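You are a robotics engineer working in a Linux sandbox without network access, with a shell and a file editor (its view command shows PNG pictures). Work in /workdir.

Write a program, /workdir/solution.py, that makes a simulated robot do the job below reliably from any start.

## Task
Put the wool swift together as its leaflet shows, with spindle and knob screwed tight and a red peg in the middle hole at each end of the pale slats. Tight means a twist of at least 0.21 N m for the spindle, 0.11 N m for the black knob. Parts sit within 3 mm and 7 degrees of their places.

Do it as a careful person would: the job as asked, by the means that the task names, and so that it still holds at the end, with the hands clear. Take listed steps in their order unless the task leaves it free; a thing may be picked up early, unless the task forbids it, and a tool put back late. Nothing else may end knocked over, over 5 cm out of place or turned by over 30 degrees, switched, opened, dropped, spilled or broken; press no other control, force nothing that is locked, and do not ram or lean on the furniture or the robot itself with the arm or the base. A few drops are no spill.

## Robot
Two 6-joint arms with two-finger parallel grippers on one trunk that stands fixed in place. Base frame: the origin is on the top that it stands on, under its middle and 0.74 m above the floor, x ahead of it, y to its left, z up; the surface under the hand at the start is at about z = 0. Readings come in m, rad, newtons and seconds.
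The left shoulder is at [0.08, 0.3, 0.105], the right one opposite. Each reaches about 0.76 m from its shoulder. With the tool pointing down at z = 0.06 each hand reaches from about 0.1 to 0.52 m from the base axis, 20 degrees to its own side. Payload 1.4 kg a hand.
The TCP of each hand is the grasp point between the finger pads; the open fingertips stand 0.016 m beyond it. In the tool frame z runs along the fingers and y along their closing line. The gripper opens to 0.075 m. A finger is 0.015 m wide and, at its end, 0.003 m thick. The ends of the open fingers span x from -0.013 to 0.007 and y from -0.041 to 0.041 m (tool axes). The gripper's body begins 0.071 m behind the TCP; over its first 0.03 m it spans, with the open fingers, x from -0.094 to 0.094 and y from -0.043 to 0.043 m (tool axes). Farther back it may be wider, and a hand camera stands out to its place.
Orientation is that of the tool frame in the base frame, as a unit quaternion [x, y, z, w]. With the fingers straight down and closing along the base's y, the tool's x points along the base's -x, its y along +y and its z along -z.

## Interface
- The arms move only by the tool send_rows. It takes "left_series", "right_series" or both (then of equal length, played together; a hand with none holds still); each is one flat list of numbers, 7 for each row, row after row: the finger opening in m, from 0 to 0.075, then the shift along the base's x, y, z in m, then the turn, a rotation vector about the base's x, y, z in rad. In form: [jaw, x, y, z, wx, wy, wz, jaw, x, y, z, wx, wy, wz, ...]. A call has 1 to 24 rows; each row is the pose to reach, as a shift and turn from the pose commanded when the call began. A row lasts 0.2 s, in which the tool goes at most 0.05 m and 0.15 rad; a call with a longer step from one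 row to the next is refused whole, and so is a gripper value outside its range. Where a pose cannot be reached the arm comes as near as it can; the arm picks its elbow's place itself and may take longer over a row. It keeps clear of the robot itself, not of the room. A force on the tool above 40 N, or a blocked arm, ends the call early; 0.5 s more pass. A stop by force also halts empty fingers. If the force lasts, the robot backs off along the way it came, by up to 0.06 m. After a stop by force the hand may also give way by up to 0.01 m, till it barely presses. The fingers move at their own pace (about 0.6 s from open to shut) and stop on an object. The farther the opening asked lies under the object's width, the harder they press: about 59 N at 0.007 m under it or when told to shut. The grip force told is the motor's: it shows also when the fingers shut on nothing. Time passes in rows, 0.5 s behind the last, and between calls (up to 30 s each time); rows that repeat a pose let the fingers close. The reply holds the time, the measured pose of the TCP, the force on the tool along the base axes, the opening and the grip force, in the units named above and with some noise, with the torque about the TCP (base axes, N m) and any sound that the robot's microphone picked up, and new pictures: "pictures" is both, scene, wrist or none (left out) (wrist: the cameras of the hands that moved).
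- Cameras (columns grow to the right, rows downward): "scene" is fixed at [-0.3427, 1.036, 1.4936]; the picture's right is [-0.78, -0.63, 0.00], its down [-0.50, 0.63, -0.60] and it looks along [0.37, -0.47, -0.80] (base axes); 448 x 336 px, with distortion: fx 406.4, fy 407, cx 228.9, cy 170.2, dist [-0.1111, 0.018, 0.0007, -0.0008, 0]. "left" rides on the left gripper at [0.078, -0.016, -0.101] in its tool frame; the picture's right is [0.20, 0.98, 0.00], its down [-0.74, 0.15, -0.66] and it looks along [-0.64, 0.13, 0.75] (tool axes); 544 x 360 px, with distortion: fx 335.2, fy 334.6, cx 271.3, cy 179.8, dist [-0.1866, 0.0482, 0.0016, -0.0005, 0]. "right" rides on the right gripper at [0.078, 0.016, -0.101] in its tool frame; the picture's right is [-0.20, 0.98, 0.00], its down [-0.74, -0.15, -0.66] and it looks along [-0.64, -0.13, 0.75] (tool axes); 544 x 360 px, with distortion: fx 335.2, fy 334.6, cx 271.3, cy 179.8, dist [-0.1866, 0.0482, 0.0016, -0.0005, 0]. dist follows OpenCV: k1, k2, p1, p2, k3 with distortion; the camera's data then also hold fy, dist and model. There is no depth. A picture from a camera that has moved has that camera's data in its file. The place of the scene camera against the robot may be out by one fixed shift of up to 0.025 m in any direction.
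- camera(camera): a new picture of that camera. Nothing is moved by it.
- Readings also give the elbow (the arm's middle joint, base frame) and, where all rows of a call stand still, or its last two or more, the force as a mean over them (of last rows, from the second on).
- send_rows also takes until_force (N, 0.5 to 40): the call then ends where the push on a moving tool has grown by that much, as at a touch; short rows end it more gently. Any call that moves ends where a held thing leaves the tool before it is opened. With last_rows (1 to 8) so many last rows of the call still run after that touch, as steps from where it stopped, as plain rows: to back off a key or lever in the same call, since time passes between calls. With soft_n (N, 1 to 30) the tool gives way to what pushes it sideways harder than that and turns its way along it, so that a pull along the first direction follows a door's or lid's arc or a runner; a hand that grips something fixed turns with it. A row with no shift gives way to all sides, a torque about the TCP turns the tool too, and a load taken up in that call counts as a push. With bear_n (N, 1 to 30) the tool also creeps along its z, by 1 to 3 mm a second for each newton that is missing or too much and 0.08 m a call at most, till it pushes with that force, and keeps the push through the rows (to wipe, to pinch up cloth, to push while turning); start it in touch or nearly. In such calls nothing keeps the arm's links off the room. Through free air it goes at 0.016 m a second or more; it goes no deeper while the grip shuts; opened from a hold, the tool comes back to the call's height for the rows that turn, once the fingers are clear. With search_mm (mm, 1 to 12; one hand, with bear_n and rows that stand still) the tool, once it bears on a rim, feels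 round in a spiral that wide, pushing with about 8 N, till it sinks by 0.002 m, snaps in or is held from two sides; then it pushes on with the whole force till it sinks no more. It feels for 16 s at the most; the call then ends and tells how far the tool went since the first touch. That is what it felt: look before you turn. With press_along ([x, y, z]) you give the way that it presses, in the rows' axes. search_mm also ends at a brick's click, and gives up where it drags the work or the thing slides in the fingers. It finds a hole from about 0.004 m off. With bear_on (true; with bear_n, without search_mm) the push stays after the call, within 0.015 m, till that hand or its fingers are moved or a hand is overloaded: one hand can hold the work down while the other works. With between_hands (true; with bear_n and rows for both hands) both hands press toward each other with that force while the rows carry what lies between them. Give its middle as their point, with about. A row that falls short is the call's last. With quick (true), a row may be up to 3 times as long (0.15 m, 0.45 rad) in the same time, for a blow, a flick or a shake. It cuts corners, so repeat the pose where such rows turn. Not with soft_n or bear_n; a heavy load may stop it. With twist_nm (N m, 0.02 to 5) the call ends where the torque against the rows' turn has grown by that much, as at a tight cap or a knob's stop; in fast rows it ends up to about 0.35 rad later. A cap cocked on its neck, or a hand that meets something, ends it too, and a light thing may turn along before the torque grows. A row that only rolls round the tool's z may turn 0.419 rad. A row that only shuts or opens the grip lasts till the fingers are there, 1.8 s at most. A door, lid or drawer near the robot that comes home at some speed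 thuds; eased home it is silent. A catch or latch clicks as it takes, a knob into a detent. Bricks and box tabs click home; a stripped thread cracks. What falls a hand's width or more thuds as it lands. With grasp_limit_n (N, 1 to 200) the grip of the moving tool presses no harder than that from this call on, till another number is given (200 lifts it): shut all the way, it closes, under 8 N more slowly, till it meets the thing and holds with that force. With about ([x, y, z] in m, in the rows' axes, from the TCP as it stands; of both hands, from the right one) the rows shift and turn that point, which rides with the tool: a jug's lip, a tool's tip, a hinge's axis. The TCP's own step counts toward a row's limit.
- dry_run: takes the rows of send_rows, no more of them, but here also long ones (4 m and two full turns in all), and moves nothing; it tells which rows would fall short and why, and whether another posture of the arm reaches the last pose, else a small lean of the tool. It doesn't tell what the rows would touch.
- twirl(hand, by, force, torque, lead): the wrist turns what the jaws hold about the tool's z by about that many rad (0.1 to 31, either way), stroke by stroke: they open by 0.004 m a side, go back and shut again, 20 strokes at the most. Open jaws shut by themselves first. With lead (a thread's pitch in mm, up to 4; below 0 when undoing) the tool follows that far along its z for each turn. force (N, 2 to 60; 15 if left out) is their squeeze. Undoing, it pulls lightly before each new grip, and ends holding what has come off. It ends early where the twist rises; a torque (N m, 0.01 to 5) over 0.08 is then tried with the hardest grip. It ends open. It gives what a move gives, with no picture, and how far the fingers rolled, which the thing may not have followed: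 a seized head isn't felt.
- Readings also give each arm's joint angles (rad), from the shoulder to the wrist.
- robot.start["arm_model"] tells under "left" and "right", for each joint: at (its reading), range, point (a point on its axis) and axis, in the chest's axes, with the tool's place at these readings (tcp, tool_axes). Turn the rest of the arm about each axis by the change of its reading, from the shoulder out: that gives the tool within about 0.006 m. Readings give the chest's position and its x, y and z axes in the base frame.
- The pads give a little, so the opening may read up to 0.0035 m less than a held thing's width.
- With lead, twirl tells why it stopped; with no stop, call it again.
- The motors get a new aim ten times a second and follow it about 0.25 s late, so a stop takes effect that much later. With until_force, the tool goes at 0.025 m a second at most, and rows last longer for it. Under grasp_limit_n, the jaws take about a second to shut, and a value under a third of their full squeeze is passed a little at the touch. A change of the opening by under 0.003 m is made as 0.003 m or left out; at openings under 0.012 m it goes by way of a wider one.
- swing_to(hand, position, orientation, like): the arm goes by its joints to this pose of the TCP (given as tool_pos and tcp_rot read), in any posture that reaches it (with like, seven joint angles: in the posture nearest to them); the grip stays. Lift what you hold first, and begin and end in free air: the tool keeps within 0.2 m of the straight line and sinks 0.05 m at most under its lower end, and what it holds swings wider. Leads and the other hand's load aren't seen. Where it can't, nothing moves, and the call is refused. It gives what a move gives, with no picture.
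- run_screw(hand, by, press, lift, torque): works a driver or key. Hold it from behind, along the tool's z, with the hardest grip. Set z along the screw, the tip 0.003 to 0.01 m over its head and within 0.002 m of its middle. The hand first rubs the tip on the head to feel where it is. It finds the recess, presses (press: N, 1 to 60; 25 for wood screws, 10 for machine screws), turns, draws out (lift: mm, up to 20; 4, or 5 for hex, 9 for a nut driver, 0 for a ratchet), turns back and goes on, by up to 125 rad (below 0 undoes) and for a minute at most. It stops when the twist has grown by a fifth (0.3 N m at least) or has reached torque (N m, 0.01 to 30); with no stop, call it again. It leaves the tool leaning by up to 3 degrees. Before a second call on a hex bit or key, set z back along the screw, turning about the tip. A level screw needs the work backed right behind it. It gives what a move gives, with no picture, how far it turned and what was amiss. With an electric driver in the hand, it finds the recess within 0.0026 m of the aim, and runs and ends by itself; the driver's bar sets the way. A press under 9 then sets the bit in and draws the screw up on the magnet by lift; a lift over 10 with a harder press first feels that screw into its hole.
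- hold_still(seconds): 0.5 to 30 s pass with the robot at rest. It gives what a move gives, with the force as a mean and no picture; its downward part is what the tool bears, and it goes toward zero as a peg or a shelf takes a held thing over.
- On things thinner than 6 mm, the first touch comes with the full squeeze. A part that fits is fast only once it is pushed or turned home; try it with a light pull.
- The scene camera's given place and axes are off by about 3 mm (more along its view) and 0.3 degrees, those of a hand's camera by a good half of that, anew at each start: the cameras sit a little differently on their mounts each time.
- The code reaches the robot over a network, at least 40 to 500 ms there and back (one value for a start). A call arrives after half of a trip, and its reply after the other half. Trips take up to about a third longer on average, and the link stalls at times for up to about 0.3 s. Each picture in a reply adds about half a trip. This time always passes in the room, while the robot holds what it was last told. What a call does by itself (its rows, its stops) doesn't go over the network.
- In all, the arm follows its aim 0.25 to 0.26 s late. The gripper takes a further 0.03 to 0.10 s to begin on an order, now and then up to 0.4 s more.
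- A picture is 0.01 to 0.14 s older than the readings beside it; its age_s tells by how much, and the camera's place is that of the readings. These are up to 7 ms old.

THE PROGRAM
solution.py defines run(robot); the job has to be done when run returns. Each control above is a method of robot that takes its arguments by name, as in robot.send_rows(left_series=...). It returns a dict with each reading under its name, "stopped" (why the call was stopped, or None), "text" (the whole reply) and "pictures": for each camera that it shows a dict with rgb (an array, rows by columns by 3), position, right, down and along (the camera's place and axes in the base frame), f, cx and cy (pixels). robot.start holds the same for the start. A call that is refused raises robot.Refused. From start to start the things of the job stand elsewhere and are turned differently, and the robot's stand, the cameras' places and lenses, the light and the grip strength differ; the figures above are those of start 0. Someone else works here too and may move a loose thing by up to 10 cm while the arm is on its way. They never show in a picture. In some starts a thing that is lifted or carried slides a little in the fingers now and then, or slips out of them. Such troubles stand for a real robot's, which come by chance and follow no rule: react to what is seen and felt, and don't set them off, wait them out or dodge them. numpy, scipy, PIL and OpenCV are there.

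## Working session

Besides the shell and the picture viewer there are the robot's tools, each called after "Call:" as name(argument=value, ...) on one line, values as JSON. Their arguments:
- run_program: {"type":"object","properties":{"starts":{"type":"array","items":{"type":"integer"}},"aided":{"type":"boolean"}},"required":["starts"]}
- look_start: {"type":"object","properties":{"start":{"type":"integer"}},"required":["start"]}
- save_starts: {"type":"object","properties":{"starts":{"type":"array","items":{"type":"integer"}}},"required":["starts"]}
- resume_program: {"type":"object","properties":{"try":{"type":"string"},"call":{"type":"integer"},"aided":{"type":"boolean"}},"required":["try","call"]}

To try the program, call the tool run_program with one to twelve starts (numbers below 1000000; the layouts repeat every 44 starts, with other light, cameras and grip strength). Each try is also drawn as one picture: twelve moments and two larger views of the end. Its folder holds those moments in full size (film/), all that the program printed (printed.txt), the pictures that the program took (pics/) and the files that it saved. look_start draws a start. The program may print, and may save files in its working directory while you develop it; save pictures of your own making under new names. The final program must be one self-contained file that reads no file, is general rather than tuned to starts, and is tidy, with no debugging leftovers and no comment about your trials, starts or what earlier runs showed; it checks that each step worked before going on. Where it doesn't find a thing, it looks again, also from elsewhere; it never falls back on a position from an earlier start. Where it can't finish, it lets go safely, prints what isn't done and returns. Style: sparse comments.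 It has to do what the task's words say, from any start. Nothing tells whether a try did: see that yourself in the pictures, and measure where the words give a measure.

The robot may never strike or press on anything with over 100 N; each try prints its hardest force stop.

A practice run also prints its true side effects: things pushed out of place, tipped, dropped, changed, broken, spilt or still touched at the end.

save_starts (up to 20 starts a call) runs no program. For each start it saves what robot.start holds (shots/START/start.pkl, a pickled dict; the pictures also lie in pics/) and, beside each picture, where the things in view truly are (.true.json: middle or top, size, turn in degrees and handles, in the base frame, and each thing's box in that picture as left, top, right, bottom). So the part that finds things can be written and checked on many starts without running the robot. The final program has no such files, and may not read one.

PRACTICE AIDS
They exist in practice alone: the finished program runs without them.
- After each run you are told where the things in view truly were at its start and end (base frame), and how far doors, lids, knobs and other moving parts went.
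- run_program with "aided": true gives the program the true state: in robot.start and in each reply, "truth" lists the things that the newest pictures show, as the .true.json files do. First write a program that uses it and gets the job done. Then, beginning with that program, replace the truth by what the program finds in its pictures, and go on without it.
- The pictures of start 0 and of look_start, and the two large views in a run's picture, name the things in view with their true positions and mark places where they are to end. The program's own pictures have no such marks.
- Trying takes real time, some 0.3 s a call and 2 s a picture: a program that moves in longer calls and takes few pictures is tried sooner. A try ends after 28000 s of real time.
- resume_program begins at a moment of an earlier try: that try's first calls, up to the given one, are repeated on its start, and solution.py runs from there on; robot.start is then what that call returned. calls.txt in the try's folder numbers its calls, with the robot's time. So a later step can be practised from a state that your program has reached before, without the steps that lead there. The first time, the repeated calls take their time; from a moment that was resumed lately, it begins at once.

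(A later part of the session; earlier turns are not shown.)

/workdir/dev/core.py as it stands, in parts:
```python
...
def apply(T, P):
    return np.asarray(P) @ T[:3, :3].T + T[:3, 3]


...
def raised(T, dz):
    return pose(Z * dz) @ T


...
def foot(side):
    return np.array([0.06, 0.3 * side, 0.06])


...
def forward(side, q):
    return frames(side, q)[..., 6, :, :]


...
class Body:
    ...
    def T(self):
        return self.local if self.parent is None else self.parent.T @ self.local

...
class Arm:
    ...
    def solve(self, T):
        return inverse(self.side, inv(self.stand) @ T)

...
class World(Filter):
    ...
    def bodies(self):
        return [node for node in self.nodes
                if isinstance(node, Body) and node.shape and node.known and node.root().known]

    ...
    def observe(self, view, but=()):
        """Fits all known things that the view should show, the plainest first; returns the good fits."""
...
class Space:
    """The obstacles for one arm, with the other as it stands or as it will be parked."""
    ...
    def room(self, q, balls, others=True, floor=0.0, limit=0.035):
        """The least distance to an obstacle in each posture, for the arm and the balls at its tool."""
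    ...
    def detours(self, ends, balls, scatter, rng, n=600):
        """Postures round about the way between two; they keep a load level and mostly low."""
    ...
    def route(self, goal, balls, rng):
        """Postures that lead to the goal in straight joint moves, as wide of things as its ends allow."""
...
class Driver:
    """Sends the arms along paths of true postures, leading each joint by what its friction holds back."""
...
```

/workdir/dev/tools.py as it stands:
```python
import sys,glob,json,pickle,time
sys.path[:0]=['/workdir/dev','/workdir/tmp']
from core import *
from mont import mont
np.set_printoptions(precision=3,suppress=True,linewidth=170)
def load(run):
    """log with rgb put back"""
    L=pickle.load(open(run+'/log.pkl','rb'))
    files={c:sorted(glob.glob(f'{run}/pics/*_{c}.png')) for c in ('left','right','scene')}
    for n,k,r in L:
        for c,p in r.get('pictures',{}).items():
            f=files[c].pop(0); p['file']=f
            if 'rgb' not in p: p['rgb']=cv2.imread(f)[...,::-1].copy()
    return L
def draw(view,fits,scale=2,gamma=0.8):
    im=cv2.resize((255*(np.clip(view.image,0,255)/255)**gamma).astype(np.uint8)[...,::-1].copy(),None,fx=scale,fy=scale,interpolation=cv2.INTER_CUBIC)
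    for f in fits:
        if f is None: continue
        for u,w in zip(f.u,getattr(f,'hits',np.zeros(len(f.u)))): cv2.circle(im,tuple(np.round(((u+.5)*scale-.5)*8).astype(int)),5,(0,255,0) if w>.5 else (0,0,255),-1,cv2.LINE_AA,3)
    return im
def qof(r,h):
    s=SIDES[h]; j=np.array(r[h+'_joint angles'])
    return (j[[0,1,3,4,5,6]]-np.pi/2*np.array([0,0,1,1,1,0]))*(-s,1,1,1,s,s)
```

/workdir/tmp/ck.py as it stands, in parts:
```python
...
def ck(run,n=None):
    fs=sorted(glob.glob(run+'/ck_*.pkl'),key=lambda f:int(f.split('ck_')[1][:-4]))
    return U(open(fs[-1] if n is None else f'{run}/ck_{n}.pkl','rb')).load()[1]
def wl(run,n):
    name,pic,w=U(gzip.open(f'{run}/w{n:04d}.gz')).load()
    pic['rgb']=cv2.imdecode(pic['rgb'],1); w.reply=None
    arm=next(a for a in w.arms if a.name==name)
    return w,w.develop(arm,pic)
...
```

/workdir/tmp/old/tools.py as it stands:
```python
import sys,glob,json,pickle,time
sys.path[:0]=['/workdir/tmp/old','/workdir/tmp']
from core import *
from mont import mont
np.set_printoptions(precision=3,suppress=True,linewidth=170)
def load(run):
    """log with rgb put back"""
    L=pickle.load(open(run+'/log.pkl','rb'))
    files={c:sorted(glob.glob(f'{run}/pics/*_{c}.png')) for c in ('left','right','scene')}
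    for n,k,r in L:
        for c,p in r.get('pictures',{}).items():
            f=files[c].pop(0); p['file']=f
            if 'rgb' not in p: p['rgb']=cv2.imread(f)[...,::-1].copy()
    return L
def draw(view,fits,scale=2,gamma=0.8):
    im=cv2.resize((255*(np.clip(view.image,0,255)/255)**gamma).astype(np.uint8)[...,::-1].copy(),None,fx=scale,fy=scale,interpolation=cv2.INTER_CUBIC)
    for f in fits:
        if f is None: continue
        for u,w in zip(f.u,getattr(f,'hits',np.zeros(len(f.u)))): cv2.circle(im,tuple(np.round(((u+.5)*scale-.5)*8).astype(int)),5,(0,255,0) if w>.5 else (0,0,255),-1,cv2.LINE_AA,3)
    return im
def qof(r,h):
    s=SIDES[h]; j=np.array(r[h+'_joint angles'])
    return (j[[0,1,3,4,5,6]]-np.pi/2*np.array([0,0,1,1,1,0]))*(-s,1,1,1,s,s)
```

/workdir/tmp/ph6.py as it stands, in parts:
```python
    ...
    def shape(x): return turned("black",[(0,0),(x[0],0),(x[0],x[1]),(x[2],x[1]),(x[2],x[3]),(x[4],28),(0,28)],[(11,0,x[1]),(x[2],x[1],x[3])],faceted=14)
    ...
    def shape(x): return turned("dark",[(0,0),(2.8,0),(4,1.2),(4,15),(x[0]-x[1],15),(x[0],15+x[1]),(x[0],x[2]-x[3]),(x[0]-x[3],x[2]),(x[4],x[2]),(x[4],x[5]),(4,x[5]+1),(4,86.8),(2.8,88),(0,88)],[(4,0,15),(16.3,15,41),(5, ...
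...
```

Call:
run_program(starts=[55,15,60,19,64,111,24,69,26,71])

```text
start 55: the program ran to its end; ended at 493 s after 145 calls; force stops 0; side effects: none; picture: runs/030_start55/film.png
truly, at the start (base frame, m): threaded base slat middle [0.311, 0.088, 0.009], turned -145.0 degrees; dark cross slat middle [0.373, 0.396, 0.009], turned 176.0 degrees; pale swift slat middle [0.406, 0.461, 0.009], turned 178.0 degrees; pale swift slat middle [0.368, 0.57, 0.009], turned 162.0 degrees; red peg middle [0.404, -0.122, 0.065], turned 88.0 degrees; red peg middle [0.461, -0.124, 0.065], turned 88.0 degrees; red peg middle [0.402, -0.182, 0.065], turned 88.0 degrees; red peg middle [0.459, -0.184, 0.065], turned 88.0 degrees; bearing disc middle [0.33, -0.292, 0.005], turned -16.0 degrees; spindle middle [0.313, -0.204, 0.016], turned 7.0 degrees; black knob middle [0.263, -0.088, 0.014], turned 76.0 degrees; orange cotton reel middle [0.378, -0.37, 0.023], turned 90.0 degrees; peg block middle [0.402, -0.152, 0.013], turned -92.0 degrees; green cotton reel middle [0.368, -0.445, 0.023], turned 90.0 degrees; turned column middle [0.463, -0.47, 0.04], turned 90.0 degrees; purple cotton reel middle [0.373, -0.52, 0.023], turned 90.0 degrees
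truly, at the end (base frame, m): 
Trying again: there is no free way for the right arm.
Trying again: there is no free way for the right arm.
Trying again: there is no free way for the right arm.
Trying again: there is no free way for the right arm.
Trying again: there is no free way for the right arm.
Trying again: there is no free way for the right arm.
Trying again: there is no free way for the right arm.
Trying again: there is no free way for the right arm.
Trying again: there is no free way for the right arm.
Giving up: there is no free way for the right arm. Not done: spindle, disc, lower pale slat, upper pale slat, disc, knob, peg, peg, peg, peg.

start 15: the program ran to its end; ended at 1456 s after 611 calls; force stops 0; side effects: none; picture: runs/030_start15/film.png
truly, at the start (base frame, m): threaded base slat middle [0.35, -0.054, 0.009], turned 93.0 degrees; dark cross slat middle [0.423, 0.135, 0.009], turned -176.0 degrees; pale swift slat middle [0.303, 0.216, 0.009], turned 175.0 degrees; pale swift slat middle [0.462, 0.333, 0.009], turned -173.0 degrees; red peg middle [0.338, -0.283, 0.065], turned 111.0 degrees; red peg middle [0.391, -0.262, 0.065], turned 111.0 degrees; red peg middle [0.36, -0.339, 0.065], turned 119.0 degrees; red peg middle [0.413, -0.318, 0.065], turned 111.0 degrees; bearing disc middle [0.191, -0.254, 0.005], turned -24.0 degrees; bearing disc middle [0.234, -0.12, 0.005], turned -64.0 degrees; spindle middle [0.234, -0.282, 0.016], turned -153.0 degrees; black knob middle [0.397, -0.549, 0.014], turned 3.0 degrees; yellow cotton reel middle [0.288, -0.625, 0.023], turned 90.0 degrees; red cotton reel middle [0.278, -0.7, 0.023], turned 90.0 degrees; peg block middle [0.348, -0.311, 0.013], turned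 -69.0 degrees; green cotton reel middle [0.368, -0.695, 0.023], turned 90.0 degrees
truly, at the end (base frame, m): threaded base slat middle [0.232, 0.035, 0.009], turned 116.0 degrees; dark cross slat middle [0.232, 0.035, 0.009], turned -152.0 degrees; pale swift slat middle [0.232, 0.036, 0.062], turned 159.0 degrees; pale swift slat middle [0.231, 0.035, 0.062], turned 68.0 degrees; red peg middle [0.345, -0.008, 0.11], turned 177.0 degrees; red peg middle [0.277, 0.149, 0.109], turned 133.0 degrees; red peg middle [0.186, -0.078, 0.111], turned -39.0 degrees; red peg middle [0.117, 0.08, 0.11], turned -145.0 degrees; bearing disc middle [0.232, 0.035, 0.075], turned 42.0 degrees; black knob middle [0.232, 0.035, 0.095], turned 111.0 degrees; yellow cotton reel middle [0.288, -0.625, 0.023], turned 90.0 degrees; red cotton reel middle [0.278, -0.7, 0.023], turned 90.0 degrees; orange cotton reel middle [0.378, -0.62, 0.023], turned 90.0 degrees; red tape gun middle [0.347, 0.644, 0.029], turned 10.0 degrees; blue cotton reel middle [0.283, -0.775, 0.023], turned 90.0 degrees; green cotton reel middle [0.368, -0.695, 0.023], turned 90.0 degrees
truly, parts that move: brown carton right bottom flap turns from 90 (shut) to 0 (open) degrees: -0 at the start, -0 to -0 on the way, -0 at the end; brown carton back bottom flap turns from 90 (shut) to 0 (open) degrees: 0 at the start, 0 to 0 on the way, 0 at the end; brown carton right wall turns from 90 (shut) to 0 (open) degrees: 2 at the start, 2 to 2 on the way, 2 at the end
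Trying again: there is no free way for the right arm.
Trying again: there is no free way for the right arm.
Trying again: there is no free way for the right arm.
The wool swift is put together.

start 60: the program ran to its end; ended at 643 s after 252 calls; force stops 0; side effects: none; picture: runs/030_start60/film.png
truly, at the start (base frame, m): threaded base slat middle [0.286, 0.235, 0.009], turned -147.0 degrees; dark cross slat middle [0.348, 0.395, 0.009], turned -178.0 degrees; pale swift slat middle [0.274, 0.458, 0.009], turned -180.0 degrees; pale swift slat middle [0.381, 0.572, 0.009], turned 165.0 degrees; red peg middle [0.34, -0.087, 0.065], turned 62.0 degrees; red peg middle [0.391, -0.114, 0.065], turned 62.0 degrees; red peg middle [0.312, -0.14, 0.065], turned 62.0 degrees; red peg middle [0.363, -0.167, 0.065], turned 62.0 degrees; bearing disc middle [0.155, 0.05, 0.005], turned -71.0 degrees; bearing disc middle [0.483, -0.177, 0.005], turned -29.0 degrees; spindle middle [0.223, -0.092, 0.016], turned 155.0 degrees; black knob middle [0.231, -0.27, 0.014], turned -65.0 degrees; orange cotton reel middle [0.328, -0.37, 0.023], turned 90.0 degrees; turned column middle [0.413, -0.47, 0.04], turned 90.0 degrees; green cotton reel middle [0.318, -0.445, 0.023], turned 90.0 degrees; yellow cotton reel middle [0.238, -0.375, 0.023], turned 90.0 degrees
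truly, at the end (base frame, m): threaded base slat middle [0.523, -0.254, 0.014], turned -147.0 degrees; dark cross slat middle [0.523, -0.254, 0.015], turned 122.0 degrees; pale swift slat middle [0.274, 0.458, 0.009], turned -180.0 degrees; pale swift slat middle [0.381, 0.572, 0.009], turned 165.0 degrees; red peg middle [0.349, -0.096, 0.065], turned 69.0 degrees; red peg middle [0.402, -0.116, 0.065], turned 69.0 degrees; red peg middle [0.328, -0.151, 0.065], turned 68.0 degrees; red peg middle [0.381, -0.172, 0.065], turned 69.0 degrees; bearing disc middle [0.155, 0.05, 0.005], turned -71.0 degrees; spindle middle [0.081, -0.522, 0.016], turned 121.0 degrees; black knob middle [0.231, -0.27, 0.014], turned -65.0 degrees; blue cotton reel middle [0.233, -0.525, 0.023], turned 90.0 degrees; red cotton reel middle [0.228, -0.45, 0.023], turned 90.0 degrees; purple cotton reel middle [0.323, -0.52, 0.023], turned 90.0 degrees; green cotton reel middle [0.318, -0.445, 0.023], turned 90.0 degrees; reel stand base middle [0.328, -0.69, 0.09], turned -90.0 degrees
Trying again: stopped in row 5 (right hand): the held thing left the tool; the commanded pose is now the measured one.
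Trying again: the spindle is not where it was.
Trying again: the spindle is far from its place.
Trying again: the base slat is not where it was.
Trying again: the base slat is not where it was.
Trying again: the base slat is not where it was.
Trying again: the base slat is not where it was.
Trying again: the base slat is not where it was.
Trying again: the base slat is not where it was.
Giving up: the base slat is not where it was. Not done: spindle, disc, lower pale slat, upper pale slat, disc, knob, peg, peg, peg, peg.

start 19: the program ran to its end; ended at 1198 s after 645 calls; force stops 0; side effects: none; picture: runs/030_start19/film.png
truly, at the start (base frame, m): threaded base slat middle [0.288, 0.13, 0.009], turned 3.0 degrees; dark cross slat middle [0.262, 0.289, 0.009], turned -175.0 degrees; pale swift slat middle [0.34, 0.462, 0.009], turned -178.0 degrees; pale swift slat middle [0.403, 0.574, 0.009], turned 164.0 degrees; red peg middle [0.349, -0.081, 0.065], turned 102.0 degrees; red peg middle [0.405, -0.069, 0.065], turned 102.0 degrees; red peg middle [0.362, -0.14, 0.065], turned 102.0 degrees; red peg middle [0.418, -0.128, 0.065], turned 102.0 degrees; bearing disc middle [0.342, 0.023, 0.005], turned -22.0 degrees; bearing disc middle [0.436, -0.233, 0.005], turned 175.0 degrees; spindle middle [0.22, -0.094, 0.016], turned 131.0 degrees; black knob middle [0.126, -0.105, 0.014], turned 121.0 degrees; orange cotton reel middle [0.378, -0.37, 0.023], turned 90.0 degrees; yellow cotton reel middle [0.288, -0.375, 0.023], turned 90.0 degrees; green cotton reel middle [0.368, -0.445, 0.023], turned 90.0 degrees; turned column middle [0.463, -0.47, 0.04], turned 90.0 degrees
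truly, at the end (base frame, m): threaded base slat middle [0.216, 0.086, 0.009], turned -66.0 degrees; dark cross slat middle [0.216, 0.086, 0.009], turned -155.0 degrees; pale swift slat middle [0.216, 0.087, 0.062], turned 68.0 degrees; pale swift slat middle [0.216, 0.087, 0.062], turned 157.0 degrees; red peg middle [0.262, 0.2, 0.11], turned 18.0 degrees; red peg middle [0.103, 0.135, 0.109], turned 144.0 degrees; red peg middle [0.328, 0.038, 0.11], turned 129.0 degrees; red peg middle [0.17, -0.027, 0.11], turned 146.0 degrees; bearing disc middle [0.216, 0.086, 0.075], turned -147.0 degrees; black knob middle [0.216, 0.086, 0.095], turned 136.0 degrees; blue cotton reel middle [0.283, -0.525, 0.023], turned 90.0 degrees; red cotton reel middle [0.278, -0.45, 0.023], turned 90.0 degrees; purple cotton reel middle [0.373, -0.52, 0.023], turned 90.0 degrees; yellow cotton reel middle [0.288, -0.375, 0.023], turned 90.0 degrees; green cotton reel middle [0.368, -0.445, 0.023], turned 90.0 degrees; reel stand base middle [0.378, -0.69, 0.09], turned -90.0 degrees
Trying again: the disc is not where it was.
Trying again: stopped in row 5 (left hand): the held thing left the tool; the commanded pose is now the measured one.
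The wool swift is put together.

start 64: the program ran to its end; ended at 1149 s after 577 calls; force stops 0; side effects: none; picture: runs/030_start64/film.png
truly, at the start (base frame, m): threaded base slat middle [0.334, -0.007, 0.009], turned -142.0 degrees; dark cross slat middle [0.322, 0.138, 0.009], turned -176.0 degrees; pale swift slat middle [0.369, 0.217, 0.009], turned 175.0 degrees; pale swift slat middle [0.318, 0.315, 0.009], turned -177.0 degrees; red peg middle [0.38, -0.349, 0.065], turned 89.0 degrees; red peg middle [0.437, -0.35, 0.065], turned 89.0 degrees; red peg middle [0.379, -0.409, 0.065], turned 89.0 degrees; red peg middle [0.435, -0.41, 0.065], turned 89.0 degrees; bearing disc middle [0.398, -0.242, 0.005], turned -30.0 degrees; spindle middle [0.262, -0.387, 0.016], turned 33.0 degrees; peg block middle [0.378, -0.378, 0.013], turned -91.0 degrees; wool swift leaflet middle [0.625, -0.131, 0.133], turned -90.0 degrees; red tape gun middle [0.347, 0.644, 0.029], turned 10.0 degrees; address label middle [0.603, 0.64, 0.075], turned -90.0 degrees; label feeder middle [0.629, 0.64, 0.038], turned -90.0 degrees
truly, at the end (base frame, m): threaded base slat middle [0.232, -0.052, 0.009], turned -125.0 degrees; dark cross slat middle [0.232, -0.052, 0.009], turned 145.0 degrees; pale swift slat middle [0.232, -0.052, 0.062], turned 97.0 degrees; pale swift slat middle [0.232, -0.052, 0.062], turned -174.0 degrees; red peg middle [0.248, -0.173, 0.11], turned 115.0 degrees; red peg middle [0.217, 0.069, 0.11], turned -66.0 degrees; red peg middle [0.353, -0.039, 0.11], turned 176.0 degrees; red peg middle [0.11, -0.065, 0.11], turned 160.0 degrees; bearing disc middle [0.232, -0.052, 0.075], turned 19.0 degrees; spindle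 middle [0.232, -0.052, 0.047], turned -73.0 degrees; black knob middle [0.232, -0.052, 0.095], turned 120.0 degrees; red cotton reel middle [0.278, -0.7, 0.023], turned 90.0 degrees; red tape gun middle [0.347, 0.644, 0.029], turned 10.0 degrees; orange cotton reel middle [0.378, -0.62, 0.023], turned 90.0 degrees; blue cotton reel middle [0.283, -0.775, 0.023], turned 90.0 degrees; green cotton reel middle [0.368, -0.695, 0.023], turned 90.0 degrees
truly, parts that move: brown carton back bottom flap turns from 90 (shut) to 0 (open) degrees: 0 at the start, 0 to 0 on the way, 0 at the end; brown carton back wall turns from 90 (shut) to 0 (open) degrees: 178 at the start, 178 to 178 on the way, 178 at the end; brown carton right bottom flap turns from 90 (shut) to 0 (open) degrees: -0 at the start, -0 to -0 on the way, -0 at the end; brown carton right wall turns from 90 (shut) to 0 (open) degrees: 2 at the start, 2 to 2 on the way, 2 at the end
Trying again: the spindle cannot be taken to its place.
The wool swift is put together.

start 111: the program ran to its end; ended at 1003 s after 574 calls; force stops 0; side effects: none; picture: runs/030_start111/film.png
truly, at the start (base frame, m): threaded base slat middle [0.353, -0.051, 0.009], turned 12.0 degrees; dark cross slat middle [0.261, 0.213, 0.009], turned -166.0 degrees; pale swift slat middle [0.297, 0.324, 0.009], turned -177.0 degrees; pale swift slat middle [0.419, 0.418, 0.009], turned -180.0 degrees; red peg middle [0.415, -0.287, 0.065], turned 109.0 degrees; red peg middle [0.466, -0.262, 0.065], turned 117.0 degrees; red peg middle [0.443, -0.342, 0.065], turned 120.0 degrees; red peg middle [0.493, -0.315, 0.065], turned 117.0 degrees; bearing disc middle [0.348, -0.192, 0.005], turned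 -3.0 degrees; bearing disc middle [0.271, -0.269, 0.005], turned 56.0 degrees; spindle middle [0.378, -0.342, 0.055], turned 117.0 degrees; black knob middle [0.159, -0.25, 0.014], turned 115.0 degrees; peg block middle [0.428, -0.315, 0.013], turned -63.0 degrees; orange cotton reel middle [0.378, -0.52, 0.023], turned 90.0 degrees; red cotton reel middle [0.278, -0.6, 0.023], turned 90.0 degrees; turned column middle [0.463, -0.62, 0.04], turned 90.0 degrees
truly, at the end (base frame, m): threaded base slat middle [0.246, -0.055, 0.009], turned 49.0 degrees; dark cross slat middle [0.245, -0.055, 0.009], turned 139.0 degrees; pale swift slat middle [0.245, -0.055, 0.062], turned 93.0 degrees; pale swift slat middle [0.245, -0.055, 0.062], turned -177.0 degrees; red peg middle [0.367, -0.048, 0.11], turned 157.0 degrees; red peg middle [0.252, -0.176, 0.11], turned 158.0 degrees; red peg middle [0.239, 0.066, 0.11], turned 61.0 degrees; red peg middle [0.123, -0.061, 0.11], turned 168.0 degrees; bearing disc middle [0.246, -0.056, 0.075], turned -5.0 degrees; spindle middle [0.246, -0.055, 0.047], turned 144.0 degrees; black knob middle [0.246, -0.055, 0.095], turned 84.0 degrees; red cotton reel middle [0.278, -0.6, 0.023], turned 90.0 degrees; yellow cotton reel middle [0.288, -0.525, 0.023], turned 90.0 degrees; blue cotton reel middle [0.283, -0.675, 0.023], turned 90.0 degrees; green cotton reel middle [0.368, -0.595, 0.023], turned 90.0 degrees; orange cotton reel middle [0.378, -0.52, 0.023], turned 90.0 degrees
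The wool swift is put together.

start 24: the program ran to its end; ended at 1003 s after 560 calls; force stops 0; side effects: none; picture: runs/030_start24/film.png
truly, at the start (base frame, m): threaded base slat middle [0.364, 0.112, 0.009], turned -72.0 degrees; dark cross slat middle [0.316, 0.287, 0.009], turned 178.0 degrees; pale swift slat middle [0.288, 0.357, 0.009], turned -180.0 degrees; pale swift slat middle [0.458, 0.414, 0.009], turned 178.0 degrees; red peg middle [0.418, -0.21, 0.065], turned 91.0 degrees; red peg middle [0.475, -0.209, 0.065], turned 91.0 degrees; red peg middle [0.419, -0.269, 0.065], turned 94.0 degrees; red peg middle [0.476, -0.269, 0.065], turned 91.0 degrees; bearing disc middle [0.126, 0.079, 0.005], turned 94.0 degrees; bearing disc middle [0.255, 0.005, 0.005], turned 68.0 degrees; spindle middle [0.251, -0.244, 0.016], turned 0.0 degrees; black knob middle [0.163, -0.445, 0.014], turned -70.0 degrees; peg block middle [0.417, -0.24, 0.013], turned -89.0 degrees; orange cotton reel middle [0.328, -0.47, 0.023], turned 90.0 degrees; yellow cotton reel middle [0.238, -0.475, 0.023], turned 90.0 degrees; green cotton reel middle [0.318, -0.545, 0.023], turned 90.0 degrees
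truly, at the end (base frame, m): threaded base slat middle [0.284, 0.095, 0.009], turned -61.0 degrees; dark cross slat middle [0.284, 0.095, 0.009], turned -150.0 degrees; pale swift slat middle [0.284, 0.095, 0.062], turned 164.0 degrees; pale swift slat middle [0.284, 0.095, 0.062], turned 73.0 degrees; red peg middle [0.401, 0.06, 0.11], turned 132.0 degrees; red peg middle [0.167, 0.129, 0.11], turned -172.0 degrees; red peg middle [0.32, 0.211, 0.111], turned 111.0 degrees; red peg middle [0.248, -0.022, 0.109], turned 133.0 degrees; bearing disc middle [0.284, 0.096, 0.075], turned 123.0 degrees; black knob middle [0.284, 0.095, 0.095], turned 77.0 degrees; red cotton reel middle [0.228, -0.55, 0.023], turned 90.0 degrees; blue cotton reel middle [0.233, -0.625, 0.023], turned 90.0 degrees; yellow cotton reel middle [0.238, -0.475, 0.023], turned 90.0 degrees; green cotton reel middle [0.318, -0.545, 0.023], turned 90.0 degrees; purple cotton reel middle [0.323, -0.62, 0.023], turned 90.0 degrees; orange cotton reel middle [0.328, -0.47, 0.023], turned 90.0 degrees
Trying again: a pose was out of reach.
The wool swift is put together.

start 69: the program ran to its end; ended at 2344 s after 1274 calls; force stops 0; side effects: none; picture: runs/030_start69/film.png
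truly, at the start (base frame, m): threaded base slat middle [0.318, 0.209, 0.009], turned 65.0 degrees; dark cross slat middle [0.353, 0.393, 0.009], turned -177.0 degrees; pale swift slat middle [0.295, 0.465, 0.009], turned 175.0 degrees; pale swift slat middle [0.458, 0.573, 0.009], turned 174.0 degrees; red peg middle [0.439, -0.134, 0.065], turned 88.0 degrees; red peg middle [0.496, -0.136, 0.065], turned 88.0 degrees; red peg middle [0.437, -0.194, 0.065], turned 88.0 degrees; red peg middle [0.494, -0.196, 0.065], turned 88.0 degrees; bearing disc middle [0.186, -0.069, 0.005], turned 76.0 degrees; bearing disc middle [0.372, -0.053, 0.005], turned 65.0 degrees; spindle middle [0.322, -0.143, 0.016], turned 140.0 degrees; black knob middle [0.177, -0.193, 0.014], turned -52.0 degrees; orange cotton reel middle [0.378, -0.37, 0.023], turned 90.0 degrees; peg block middle [0.437, -0.164, 0.013], turned -92.0 degrees; green cotton reel middle [0.368, -0.445, 0.023], turned 90.0 degrees; turned column middle [0.463, -0.47, 0.04], turned 90.0 degrees
truly, at the end (base frame, m): threaded base slat middle [0.239, 0.038, 0.009], turned 27.0 degrees; dark cross slat middle [0.239, 0.038, 0.009], turned 119.0 degrees; pale swift slat middle [0.24, 0.038, 0.062], turned 72.0 degrees; pale swift slat middle [0.24, 0.038, 0.062], turned 162.0 degrees; red peg middle [0.356, 0.0, 0.109], turned 121.0 degrees; red peg middle [0.202, -0.077, 0.11], turned -110.0 degrees; red peg middle [0.278, 0.154, 0.11], turned 91.0 degrees; red peg middle [0.124, 0.075, 0.111], turned 155.0 degrees; bearing disc middle [0.239, 0.038, 0.075], turned 22.0 degrees; spindle middle [0.239, 0.038, 0.047], turned -69.0 degrees; black knob middle [0.239, 0.038, 0.095], turned 31.0 degrees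; blue cotton reel middle [0.283, -0.525, 0.023], turned 90.0 degrees; red cotton reel middle [0.278, -0.45, 0.023], turned 90.0 degrees; purple cotton reel middle [0.373, -0.52, 0.023], turned 90.0 degrees; yellow cotton reel middle [0.288, -0.375, 0.023], turned 90.0 degrees; green cotton reel middle [0.368, -0.445, 0.023], turned 90.0 degrees
Trying again: the cross slat does not go into its place.
Trying again: the cross slat does not go into its place.
Trying again: the cross slat does not go into its place.
Trying again: the cross slat does not go into its place.
Trying again: the cross slat does not go into its place.
Trying again: the cross slat does not go into its place.
Trying again: the cross slat does not go into its place.
The wool swift is put together.

start 26: the program ran to its end; ended at 584 s after 199 calls; force stops 0; side effects: none; picture: runs/030_start26/film.png
truly, at the start (base frame, m): threaded base slat middle [0.374, 0.253, 0.009], turned -93.0 degrees; dark cross slat middle [0.372, 0.446, 0.009], turned -179.0 degrees; pale swift slat middle [0.43, 0.522, 0.009], turned 5.0 degrees; pale swift slat middle [0.45, 0.639, 0.009], turned 164.0 degrees; red peg middle [0.361, -0.045, 0.065], turned 70.0 degrees; red peg middle [0.415, -0.065, 0.065], turned 70.0 degrees; red peg middle [0.34, -0.101, 0.065], turned 70.0 degrees; red peg middle [0.394, -0.121, 0.065], turned 70.0 degrees; bearing disc middle [0.278, -0.204, 0.005], turned -26.0 degrees; bearing disc middle [0.14, 0.008, 0.005], turned -11.0 degrees; spindle middle [0.239, -0.104, 0.016], turned -134.0 degrees; black knob middle [0.084, -0.055, 0.014], turned 111.0 degrees; orange cotton reel middle [0.378, -0.32, 0.023], turned 90.0 degrees; green cotton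 reel middle [0.368, -0.395, 0.023], turned 90.0 degrees; yellow cotton reel middle [0.288, -0.325, 0.023], turned 90.0 degrees; turned column middle [0.463, -0.42, 0.04], turned 90.0 degrees
truly, at the end (base frame, m): threaded base slat middle [0.235, 0.097, 0.009], turned -15.0 degrees; dark cross slat middle [0.235, 0.098, 0.009], turned 75.0 degrees; pale swift slat middle [0.43, 0.522, 0.009], turned 5.0 degrees; pale swift slat middle [0.45, 0.639, 0.009], turned 164.0 degrees; red peg middle [0.361, -0.045, 0.065], turned 70.0 degrees; red peg middle [0.415, -0.065, 0.065], turned 70.0 degrees; red peg middle [0.34, -0.101, 0.065], turned 70.0 degrees; red peg middle [0.394, -0.121, 0.065], turned 70.0 degrees; bearing disc middle [0.278, -0.204, 0.005], turned -26.0 degrees; bearing disc middle [0.14, 0.008, 0.005], turned -11.0 degrees; spindle middle [0.107, -0.546, 0.016], turned 119.0 degrees; black knob middle [0.084, -0.055, 0.014], turned 111.0 degrees; blue cotton reel middle [0.283, -0.475, 0.023], turned 90.0 degrees; red cotton reel middle [0.278, -0.4, 0.023], turned 90.0 degrees; reel stand base middle [0.378, -0.64, 0.09], turned -90.0 degrees; purple cotton reel middle [0.373, -0.47, 0.023], turned 90.0 degrees
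Trying again: there is no free way for the right arm.
Trying again: there is no free way for the right arm.
Trying again: there is no free way for the right arm.
Trying again: there is no free way for the right arm.
Trying again: there is no free way for the right arm.
Trying again: there is no free way for the right arm.
Trying again: there is no free way for the right arm.
Trying again: there is no free way for the right arm.
Trying again: there is no free way for the right arm.
Giving up: there is no free way for the right arm. Not done: spindle, disc, lower pale slat, upper pale slat, disc, knob, peg, peg, peg, peg.

start 71: the program ran to its end; ended at 1216 s after 555 calls; force stops 0; side effects: none; picture: runs/030_start71/film.png
truly, at the start (base frame, m): threaded base slat middle [0.413, -0.244, 0.009], turned -114.0 degrees; dark cross slat middle [0.283, -0.036, 0.009], turned -172.0 degrees; pale swift slat middle [0.417, 0.123, 0.009], turned 176.0 degrees; pale swift slat middle [0.316, 0.213, 0.009], turned 176.0 degrees; red peg middle [0.479, -0.465, 0.065], turned 82.0 degrees; red peg middle [0.535, -0.474, 0.065], turned 82.0 degrees; red peg middle [0.47, -0.525, 0.065], turned 82.0 degrees; red peg middle [0.527, -0.533, 0.065], turned 82.0 degrees; bearing disc middle [0.218, -0.401, 0.005], turned -91.0 degrees; bearing disc middle [0.2, -0.17, 0.005], turned -163.0 degrees; spindle middle [0.256, -0.483, 0.016], turned -89.0 degrees; black knob middle [0.055, -0.508, 0.014], turned 66.0 degrees; yellow cotton reel middle [0.288, -0.725, 0.023], turned 90.0 degrees; red cotton reel middle [0.278, -0.8, 0.023], turned 90.0 degrees; orange cotton reel middle [0.378, -0.72, 0.023], turned 90.0 degrees; green cotton reel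 middle [0.368, -0.795, 0.023], turned 90.0 degrees
truly, at the end (base frame, m): threaded base slat middle [0.224, 0.026, 0.009], turned -166.0 degrees; dark cross slat middle [0.224, 0.026, 0.009], turned -75.0 degrees; pale swift slat middle [0.225, 0.026, 0.062], turned 57.0 degrees; pale swift slat middle [0.224, 0.026, 0.062], turned 147.0 degrees; red peg middle [0.29, 0.129, 0.11], turned 175.0 degrees; red peg middle [0.159, -0.076, 0.11], turned -179.0 degrees; red peg middle [0.327, -0.039, 0.11], turned 165.0 degrees; red peg middle [0.122, 0.093, 0.11], turned -140.0 degrees; bearing disc middle [0.224, 0.026, 0.075], turned 79.0 degrees; spindle middle [0.224, 0.026, 0.047], turned -78.0 degrees; black knob middle [0.224, 0.026, 0.095], turned -112.0 degrees; red tape gun middle [0.347, 0.544, 0.029], turned 10.0 degrees; yellow cotton reel middle [0.288, -0.725, 0.023], turned 90.0 degrees; brown carton back bottom flap middle [0.254, 0.8, 0.012], turned to 0.0 degrees (shut 90.0, open 0.0); red cotton reel middle [0.278, -0.8, 0.023], turned 90.0 degrees; orange cotton reel middle [0.378, -0.72, 0.023], turned 90.0 degrees
truly, parts that move: brown carton back bottom flap turns from 90 (shut) to 0 (open) degrees: 0 at the start, 0 to 0 on the way, 0 at the end; brown carton back wall turns from 90 (shut) to 0 (open) degrees: 178 at the start, 178 to 178 on the way, 178 at the end; brown carton right bottom flap turns from 90 (shut) to 0 (open) degrees: -0 at the start, -0 to -0 on the way, -0 at the end; brown carton right wall turns from 90 (shut) to 0 (open) degrees: 2 at the start, 2 to 2 on the way, 2 at the end; brown carton back top flap turns from 90 (shut) to 0 (open) degrees: 0 at the start, 0 to 0 on the way, 0 at the end
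The wool swift is put together.
```

```bash
cd /workdir; for s in 55 26 15; do echo == $s; grep -v " v[0-9]* [lr] $\| tighten\|  turned\| align\| seen\| sink\| settle" runs/030_start$s/dbg.txt | sed -n '/DONE cross/,$p' | cut -c1-230 | head -24; done
```

```text
== 55
 70   149 DONE cross slat
 70   149 bas[236,75,0] low[406,462,0] upp[368,571,0] spi[318,-249,16] kno[264,-89,0] dis[627,-155,0] dis[331,-292,0] peg[403,-183,10] peg[405,-123,10] peg[460,-185,10] peg[462,-125,10] blo[403,-152,0] lea[524,127,6]
 70   149 CHECKPOINT 70 70
 70   149 fetch spindle inf 3.4669
 74   167 v101 r !spi:72,0.66,0.8,0
 76   169 v102 r !spi:81,0.63,0.8,1
 78   173 grip 0.0308 0.032
 80   174 TROUBLE there is no free way for the right arm
 81   187 TROUBLE there is no free way for the right arm
 82   203 TROUBLE there is no free way for the right arm
 83   216 TROUBLE there is no free way for the right arm
 93   284 v105 r !spi:76,0.82,0.9,0
 96   296 watch left 2.1798 [-0.14 -0.89 -0.44] 0.615
 97   296 search spindle True [ 127.07 -515.71   16.  ] [-1. -0.  0.] [np.float64(2.0)]
100   310 watch right 1.1408 [-0.61 -0.25 -0.75] 0.2176
101   310 search spindle True [ 127.17 -520.38   16.  ] [-1.  0.  0.] [np.float64(3.8)]
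101   310 fetch spindle 1.6595 inf
101   310 hold right [-6.73  0.   62.32] 1.0 0.03
107   321 grip 0.0086 0.01
109   323 TROUBLE there is no free way for the right arm
110   340 TROUBLE there is no free way for the right arm
118   377 v113 r !spi:83,0.74,0.7,0
121   391 watch left 1.6958 [-0.14 -0.89 -0.44] 0.4407
122   391 search spindle True [ 214.13 -452.22   16.  ] [-1.  0. -0.] [np.float64(2.6)]
== 26
 71   136 DONE cross slat
 71   136 bas[234,100,0] low[430,523,0] upp[450,640,0] spi[211,-73,16] kno[83,-56,0] dis[139,10,0] dis[278,-203,0] peg[342,-98,9] peg[362,-42,10] peg[395,-117,10] peg[416,-61,10] blo[351,-69,-1] lea[543,155,7]
 71   136 CHECKPOINT 71 71
 71   136 fetch spindle inf 3.7937
 76   157 v99 r !spi:99,0.78,0.7,22 Mlow:69,0.78,0.6,2
 78   159 v100 r !spi:114,0.82,0.4,23
 82   164 grip 0.0307 0.032
 84   166 TROUBLE there is no free way for the right arm
 88   201 v102 r spi:99,0.72,0.7,1
 94   210 v103 r !spi:82,0.83,0.9,1
 97   221 watch left 2.1864 [-0.15 -0.89 -0.44] 0.6135
 98   221 search spindle True [ 128.05 -530.44   16.  ] [-1. -0. -0.] [np.float64(0.9)]
101   235 watch right 1.1328 [-0.61 -0.24 -0.75] 0.2199
102   235 v105 r !spi:104,0.77,0.8,0
102   235 search spindle True [ 126.59 -536.14   16.  ] [-1.  0.  0.] [np.float64(2.2)]
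102   235 v106 r !spi:103,0.78,0.8,0
102   235 fetch spindle 1.7074 inf
102   235 hold right [-6.73  0.   62.32] 1.0 0.03
104   240 v107 r !spi:82,0.73,0.6,0
110   247 grip 0.0088 0.01
112   248 TROUBLE there is no free way for the right arm
113   267 TROUBLE there is no free way for the right arm
121   305 v111 r !spi:84,0.78,0.7,0
124   317 watch left 2.161 [-0.15 -0.89 -0.44] 0.6143
== 15
 70   174 DONE cross slat
 70   174 bas[234,36,0] low[303,217,0] upp[462,335,0] spi[215,-244,16] kno[396,-552,0] dis[188,-257,0] dis[235,-120,0] peg[416,-319,9] peg[394,-262,9] peg[470,-298,9] peg[448,-242,9] blo[405,-291,0] lea[495,-230,4]
 70   174 CHECKPOINT 70 70
 70   174 fetch spindle inf 7.1444
 73   190 v101 r !blo:49,0.57,1.0,1
 75   193 v102 r !blo:42,0.39,1.0,1
 79   201 grip 0.0307 0.032
 81   203 v103 r dis:74,0.90,0.5,18 blo:47,0.55,1.0,3
 91   236 v105 r !spi:76,0.73,0.7,0
 93   244 watch right 1.1139 [ 0.08 -0.65 -0.75] 0.3393
 94   244 search spindle True [  96.24 -532.72   16.  ] [-1. -0. -0.] [np.float64(1.5)]
 95   250 watch right 1.109 [-0.61 -0.25 -0.75] 0.2199
 96   250 search spindle True [  96.24 -532.69   16.  ] [-1. -0. -0.] [np.float64(3.4)]
 96   250 v108 r !spi:96,0.81,0.9,0
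 96   250 fetch spindle 2.1139 inf
 96   250 hold right [-7.46  0.   60.9 ] 1.2 0.03
101   263 v110 r spi:81,0.75,1.0,1
104   268 grip 0.0087 0.01
106   270 TROUBLE there is no free way for the right arm
107   288 TROUBLE there is no free way for the right arm
108   302 TROUBLE there is no free way for the right arm
118   344 v113 r !Mspi:75,0.77,0.9,0
121   356 watch left 1.8806 [ 0.09 -0.89 -0.44] 0.5136
122   356 v114 l blo:214,0.58,0.4,1 !peg:97,0.51,0.0,2 !peg:109,0.36,0.0,0 dis:111,0.98,0.9,29
```

```bash
cd /workdir/tmp; cat > t4.py <<'EOF'
from ck import *
from core import *
np.set_printoptions(precision=2,suppress=True,linewidth=200)
def load(run,n,c):
    w,v=wl(run,n); w0=ck(run,c).world; w.clutter,w.heights=w0.clutter,w0.heights; w.observe(v); return w
if __name__=='__main__':
  for s,n,c in ((55,80,70),(55,109,70),(26,84,71),(26,112,71),(15,106,70)):
    w=load(f'/workdir/runs/030_start{s}',n,c); a=w.arms[1]; b=a.load; d=Driver(None,w); a.jaw=0
    balls=d.balls(a); sp=Space(w,a,[b]); goal=a.solve(raised(a.hold.place,0.03))
    e=np.array([a.posture,goal]); T=a.stand@forward(a.side,e)
    print(s,n,'from',T[0,:3,3]*1000,T[0,2,:3],'to',T[1,:3,3]*1000,T[1,2,:3],'room',sp.room(e,balls)*1000); print(e)
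    t=time.time()
    try: r=sp.route(goal,balls,w.rng); print('ok',len(r))
    except Blocked: print('blocked',time.time()-t)
    q=np.linspace(*e,21); print((sp.room(q,balls)*1000).round())
    for sc in (0.15,0.35,0.5):
        via=sp.detours(e,balls,sc,w.rng); r=sp.room(via,balls); print(sc,len(via),(r>0.02).sum(),(r>0.006).sum(),end='; ')
    print()
EOF
python3 t4.py
```

```text
55 80 from [ 313.27 -220.91   48.85] [-0.   -0.01 -1.  ] to [ 100. -520.   52.] [-0. -0. -1.] room [11.43 29.55]
[[ 0.16 -0.04  0.6  -0.54  0.01 -1.68]
 [-1.25 -0.12  0.67 -0.54 -0.    1.26]]
blocked 15.158207416534424
[ 11.  17.  10.  -4. -17. -20. -20. -26. -23. -19. -19.  -4.  -5. -13. -10.   1.  12.  24.  30.  30.  30.]
0.15 601 217 307; 0.35 500 192 265; 0.5 444 179 232; 
55 109 from [  68.38 -516.33   48.96] [ 0.55 -0.   -0.84] to [233.26  69.02  95.3 ] [-0.84  0.   -0.54] room [27.16 15.8 ]
[[-2.13  0.15  0.64 -0.45  0.47 -0.94]
 [ 1.18 -0.09  0.75 -1.67 -0.02 -0.02]]
blocked 18.870741367340088
[ 27.  19.  11.   4.  -2.  -8. -12. -19. -20. -23. -25. -26. -25. -23. -19. -26. -18.   1.  10.   4.  16.]
0.15 594 344 429; 0.35 510 306 358; 0.5 489 280 328; 
26 84 from [226.47 -98.71  43.39] [-0.07  0.03 -1.  ] to [ 100. -540.   52.] [-0.  0. -1.] room [14.84 33.03]
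[[ 0.97  0.08  0.5  -0.57  0.09  1.27]
 [-1.26  0.06  0.5  -0.55 -0.01  0.73]]
blocked 14.52445101737976
[ 15.  13.  25.  15.   6.   2. -18.  -9.  -9. -13. -18.  -9. -15. -22. -14.  -7. -18.   4.  32.  33.  33.]
0.15 591 269 343; 0.35 483 244 300; 0.5 418 200 250; 
26 112 from [  63.85 -535.04   49.21] [ 0.54 -0.01 -0.84] to [231.13  93.4   95.21] [-0.84  0.   -0.54] room [27.48 15.02]
[[-2.04  0.17  0.6  -0.5   0.49 -1.04]
 [ 1.14  0.03  0.66 -1.68  0.03  0.  ]]
blocked 17.725291967391968
[ 27.  20.  14.   8.   2.  -3. -16. -14. -19. -19. -18. -22. -18. -17. -14. -22. -16. -19.   8.   9.  15.]
0.15 588 355 440; 0.35 488 304 371; 0.5 453 269 316; 
15 106 from [ 148.72 -503.54   53.35] [ 0.34 -0.   -0.94] to [232.06  29.76  93.84] [-0.93  0.   -0.36] room [30.36 14.54]
[[-0.71 -0.02  0.7  -0.55 -0.34  1.23]
 [ 0.98 -0.22  1.07 -2.02  0.29  0.09]]
blocked 14.907628059387207
[ 30.  22.  10. -11. -31. -46. -35. -26. -26. -24. -21. -22. -21. -18. -15. -10.  -4.   3.   1.   4.  15.]
0.15 608 303 368; 0.35 540 299 347; 0.5 474 247 296; 
```

```bash
cd /workdir/tmp; cat > t5.py <<'EOF'
from t4 import *
ims=[]
for s,c in ((55,70),(26,71),(15,70)):
    w=ck(f'/workdir/runs/030_start{s}',c).world
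    im=cv2.applyColorMap((w.heights/0.2*255).astype(np.uint8),cv2.COLORMAP_JET)
    im=cv2.resize(im,None,fx=4,fy=4,interpolation=cv2.INTER_NEAREST)
    def px(p): return int((p[1]+0.72)/0.002),int((p[0]+0.06)/0.002)
    for b in w.bodies():
        for p in apply(b.T,b.shape.balls[:,:3]): cv2.circle(im,px(p),2,(255,255,255),-1)
    for side in (1,-1): cv2.circle(im,px(foot(side)),30,(0,255,0),1)
    ims.append(im[::-1,::-1])
cv2.imwrite('a.png',cv2.resize(np.vstack(ims),None,fx=0.8,fy=0.8))
EOF
python3 t5.py
```

```text
(no output)
```

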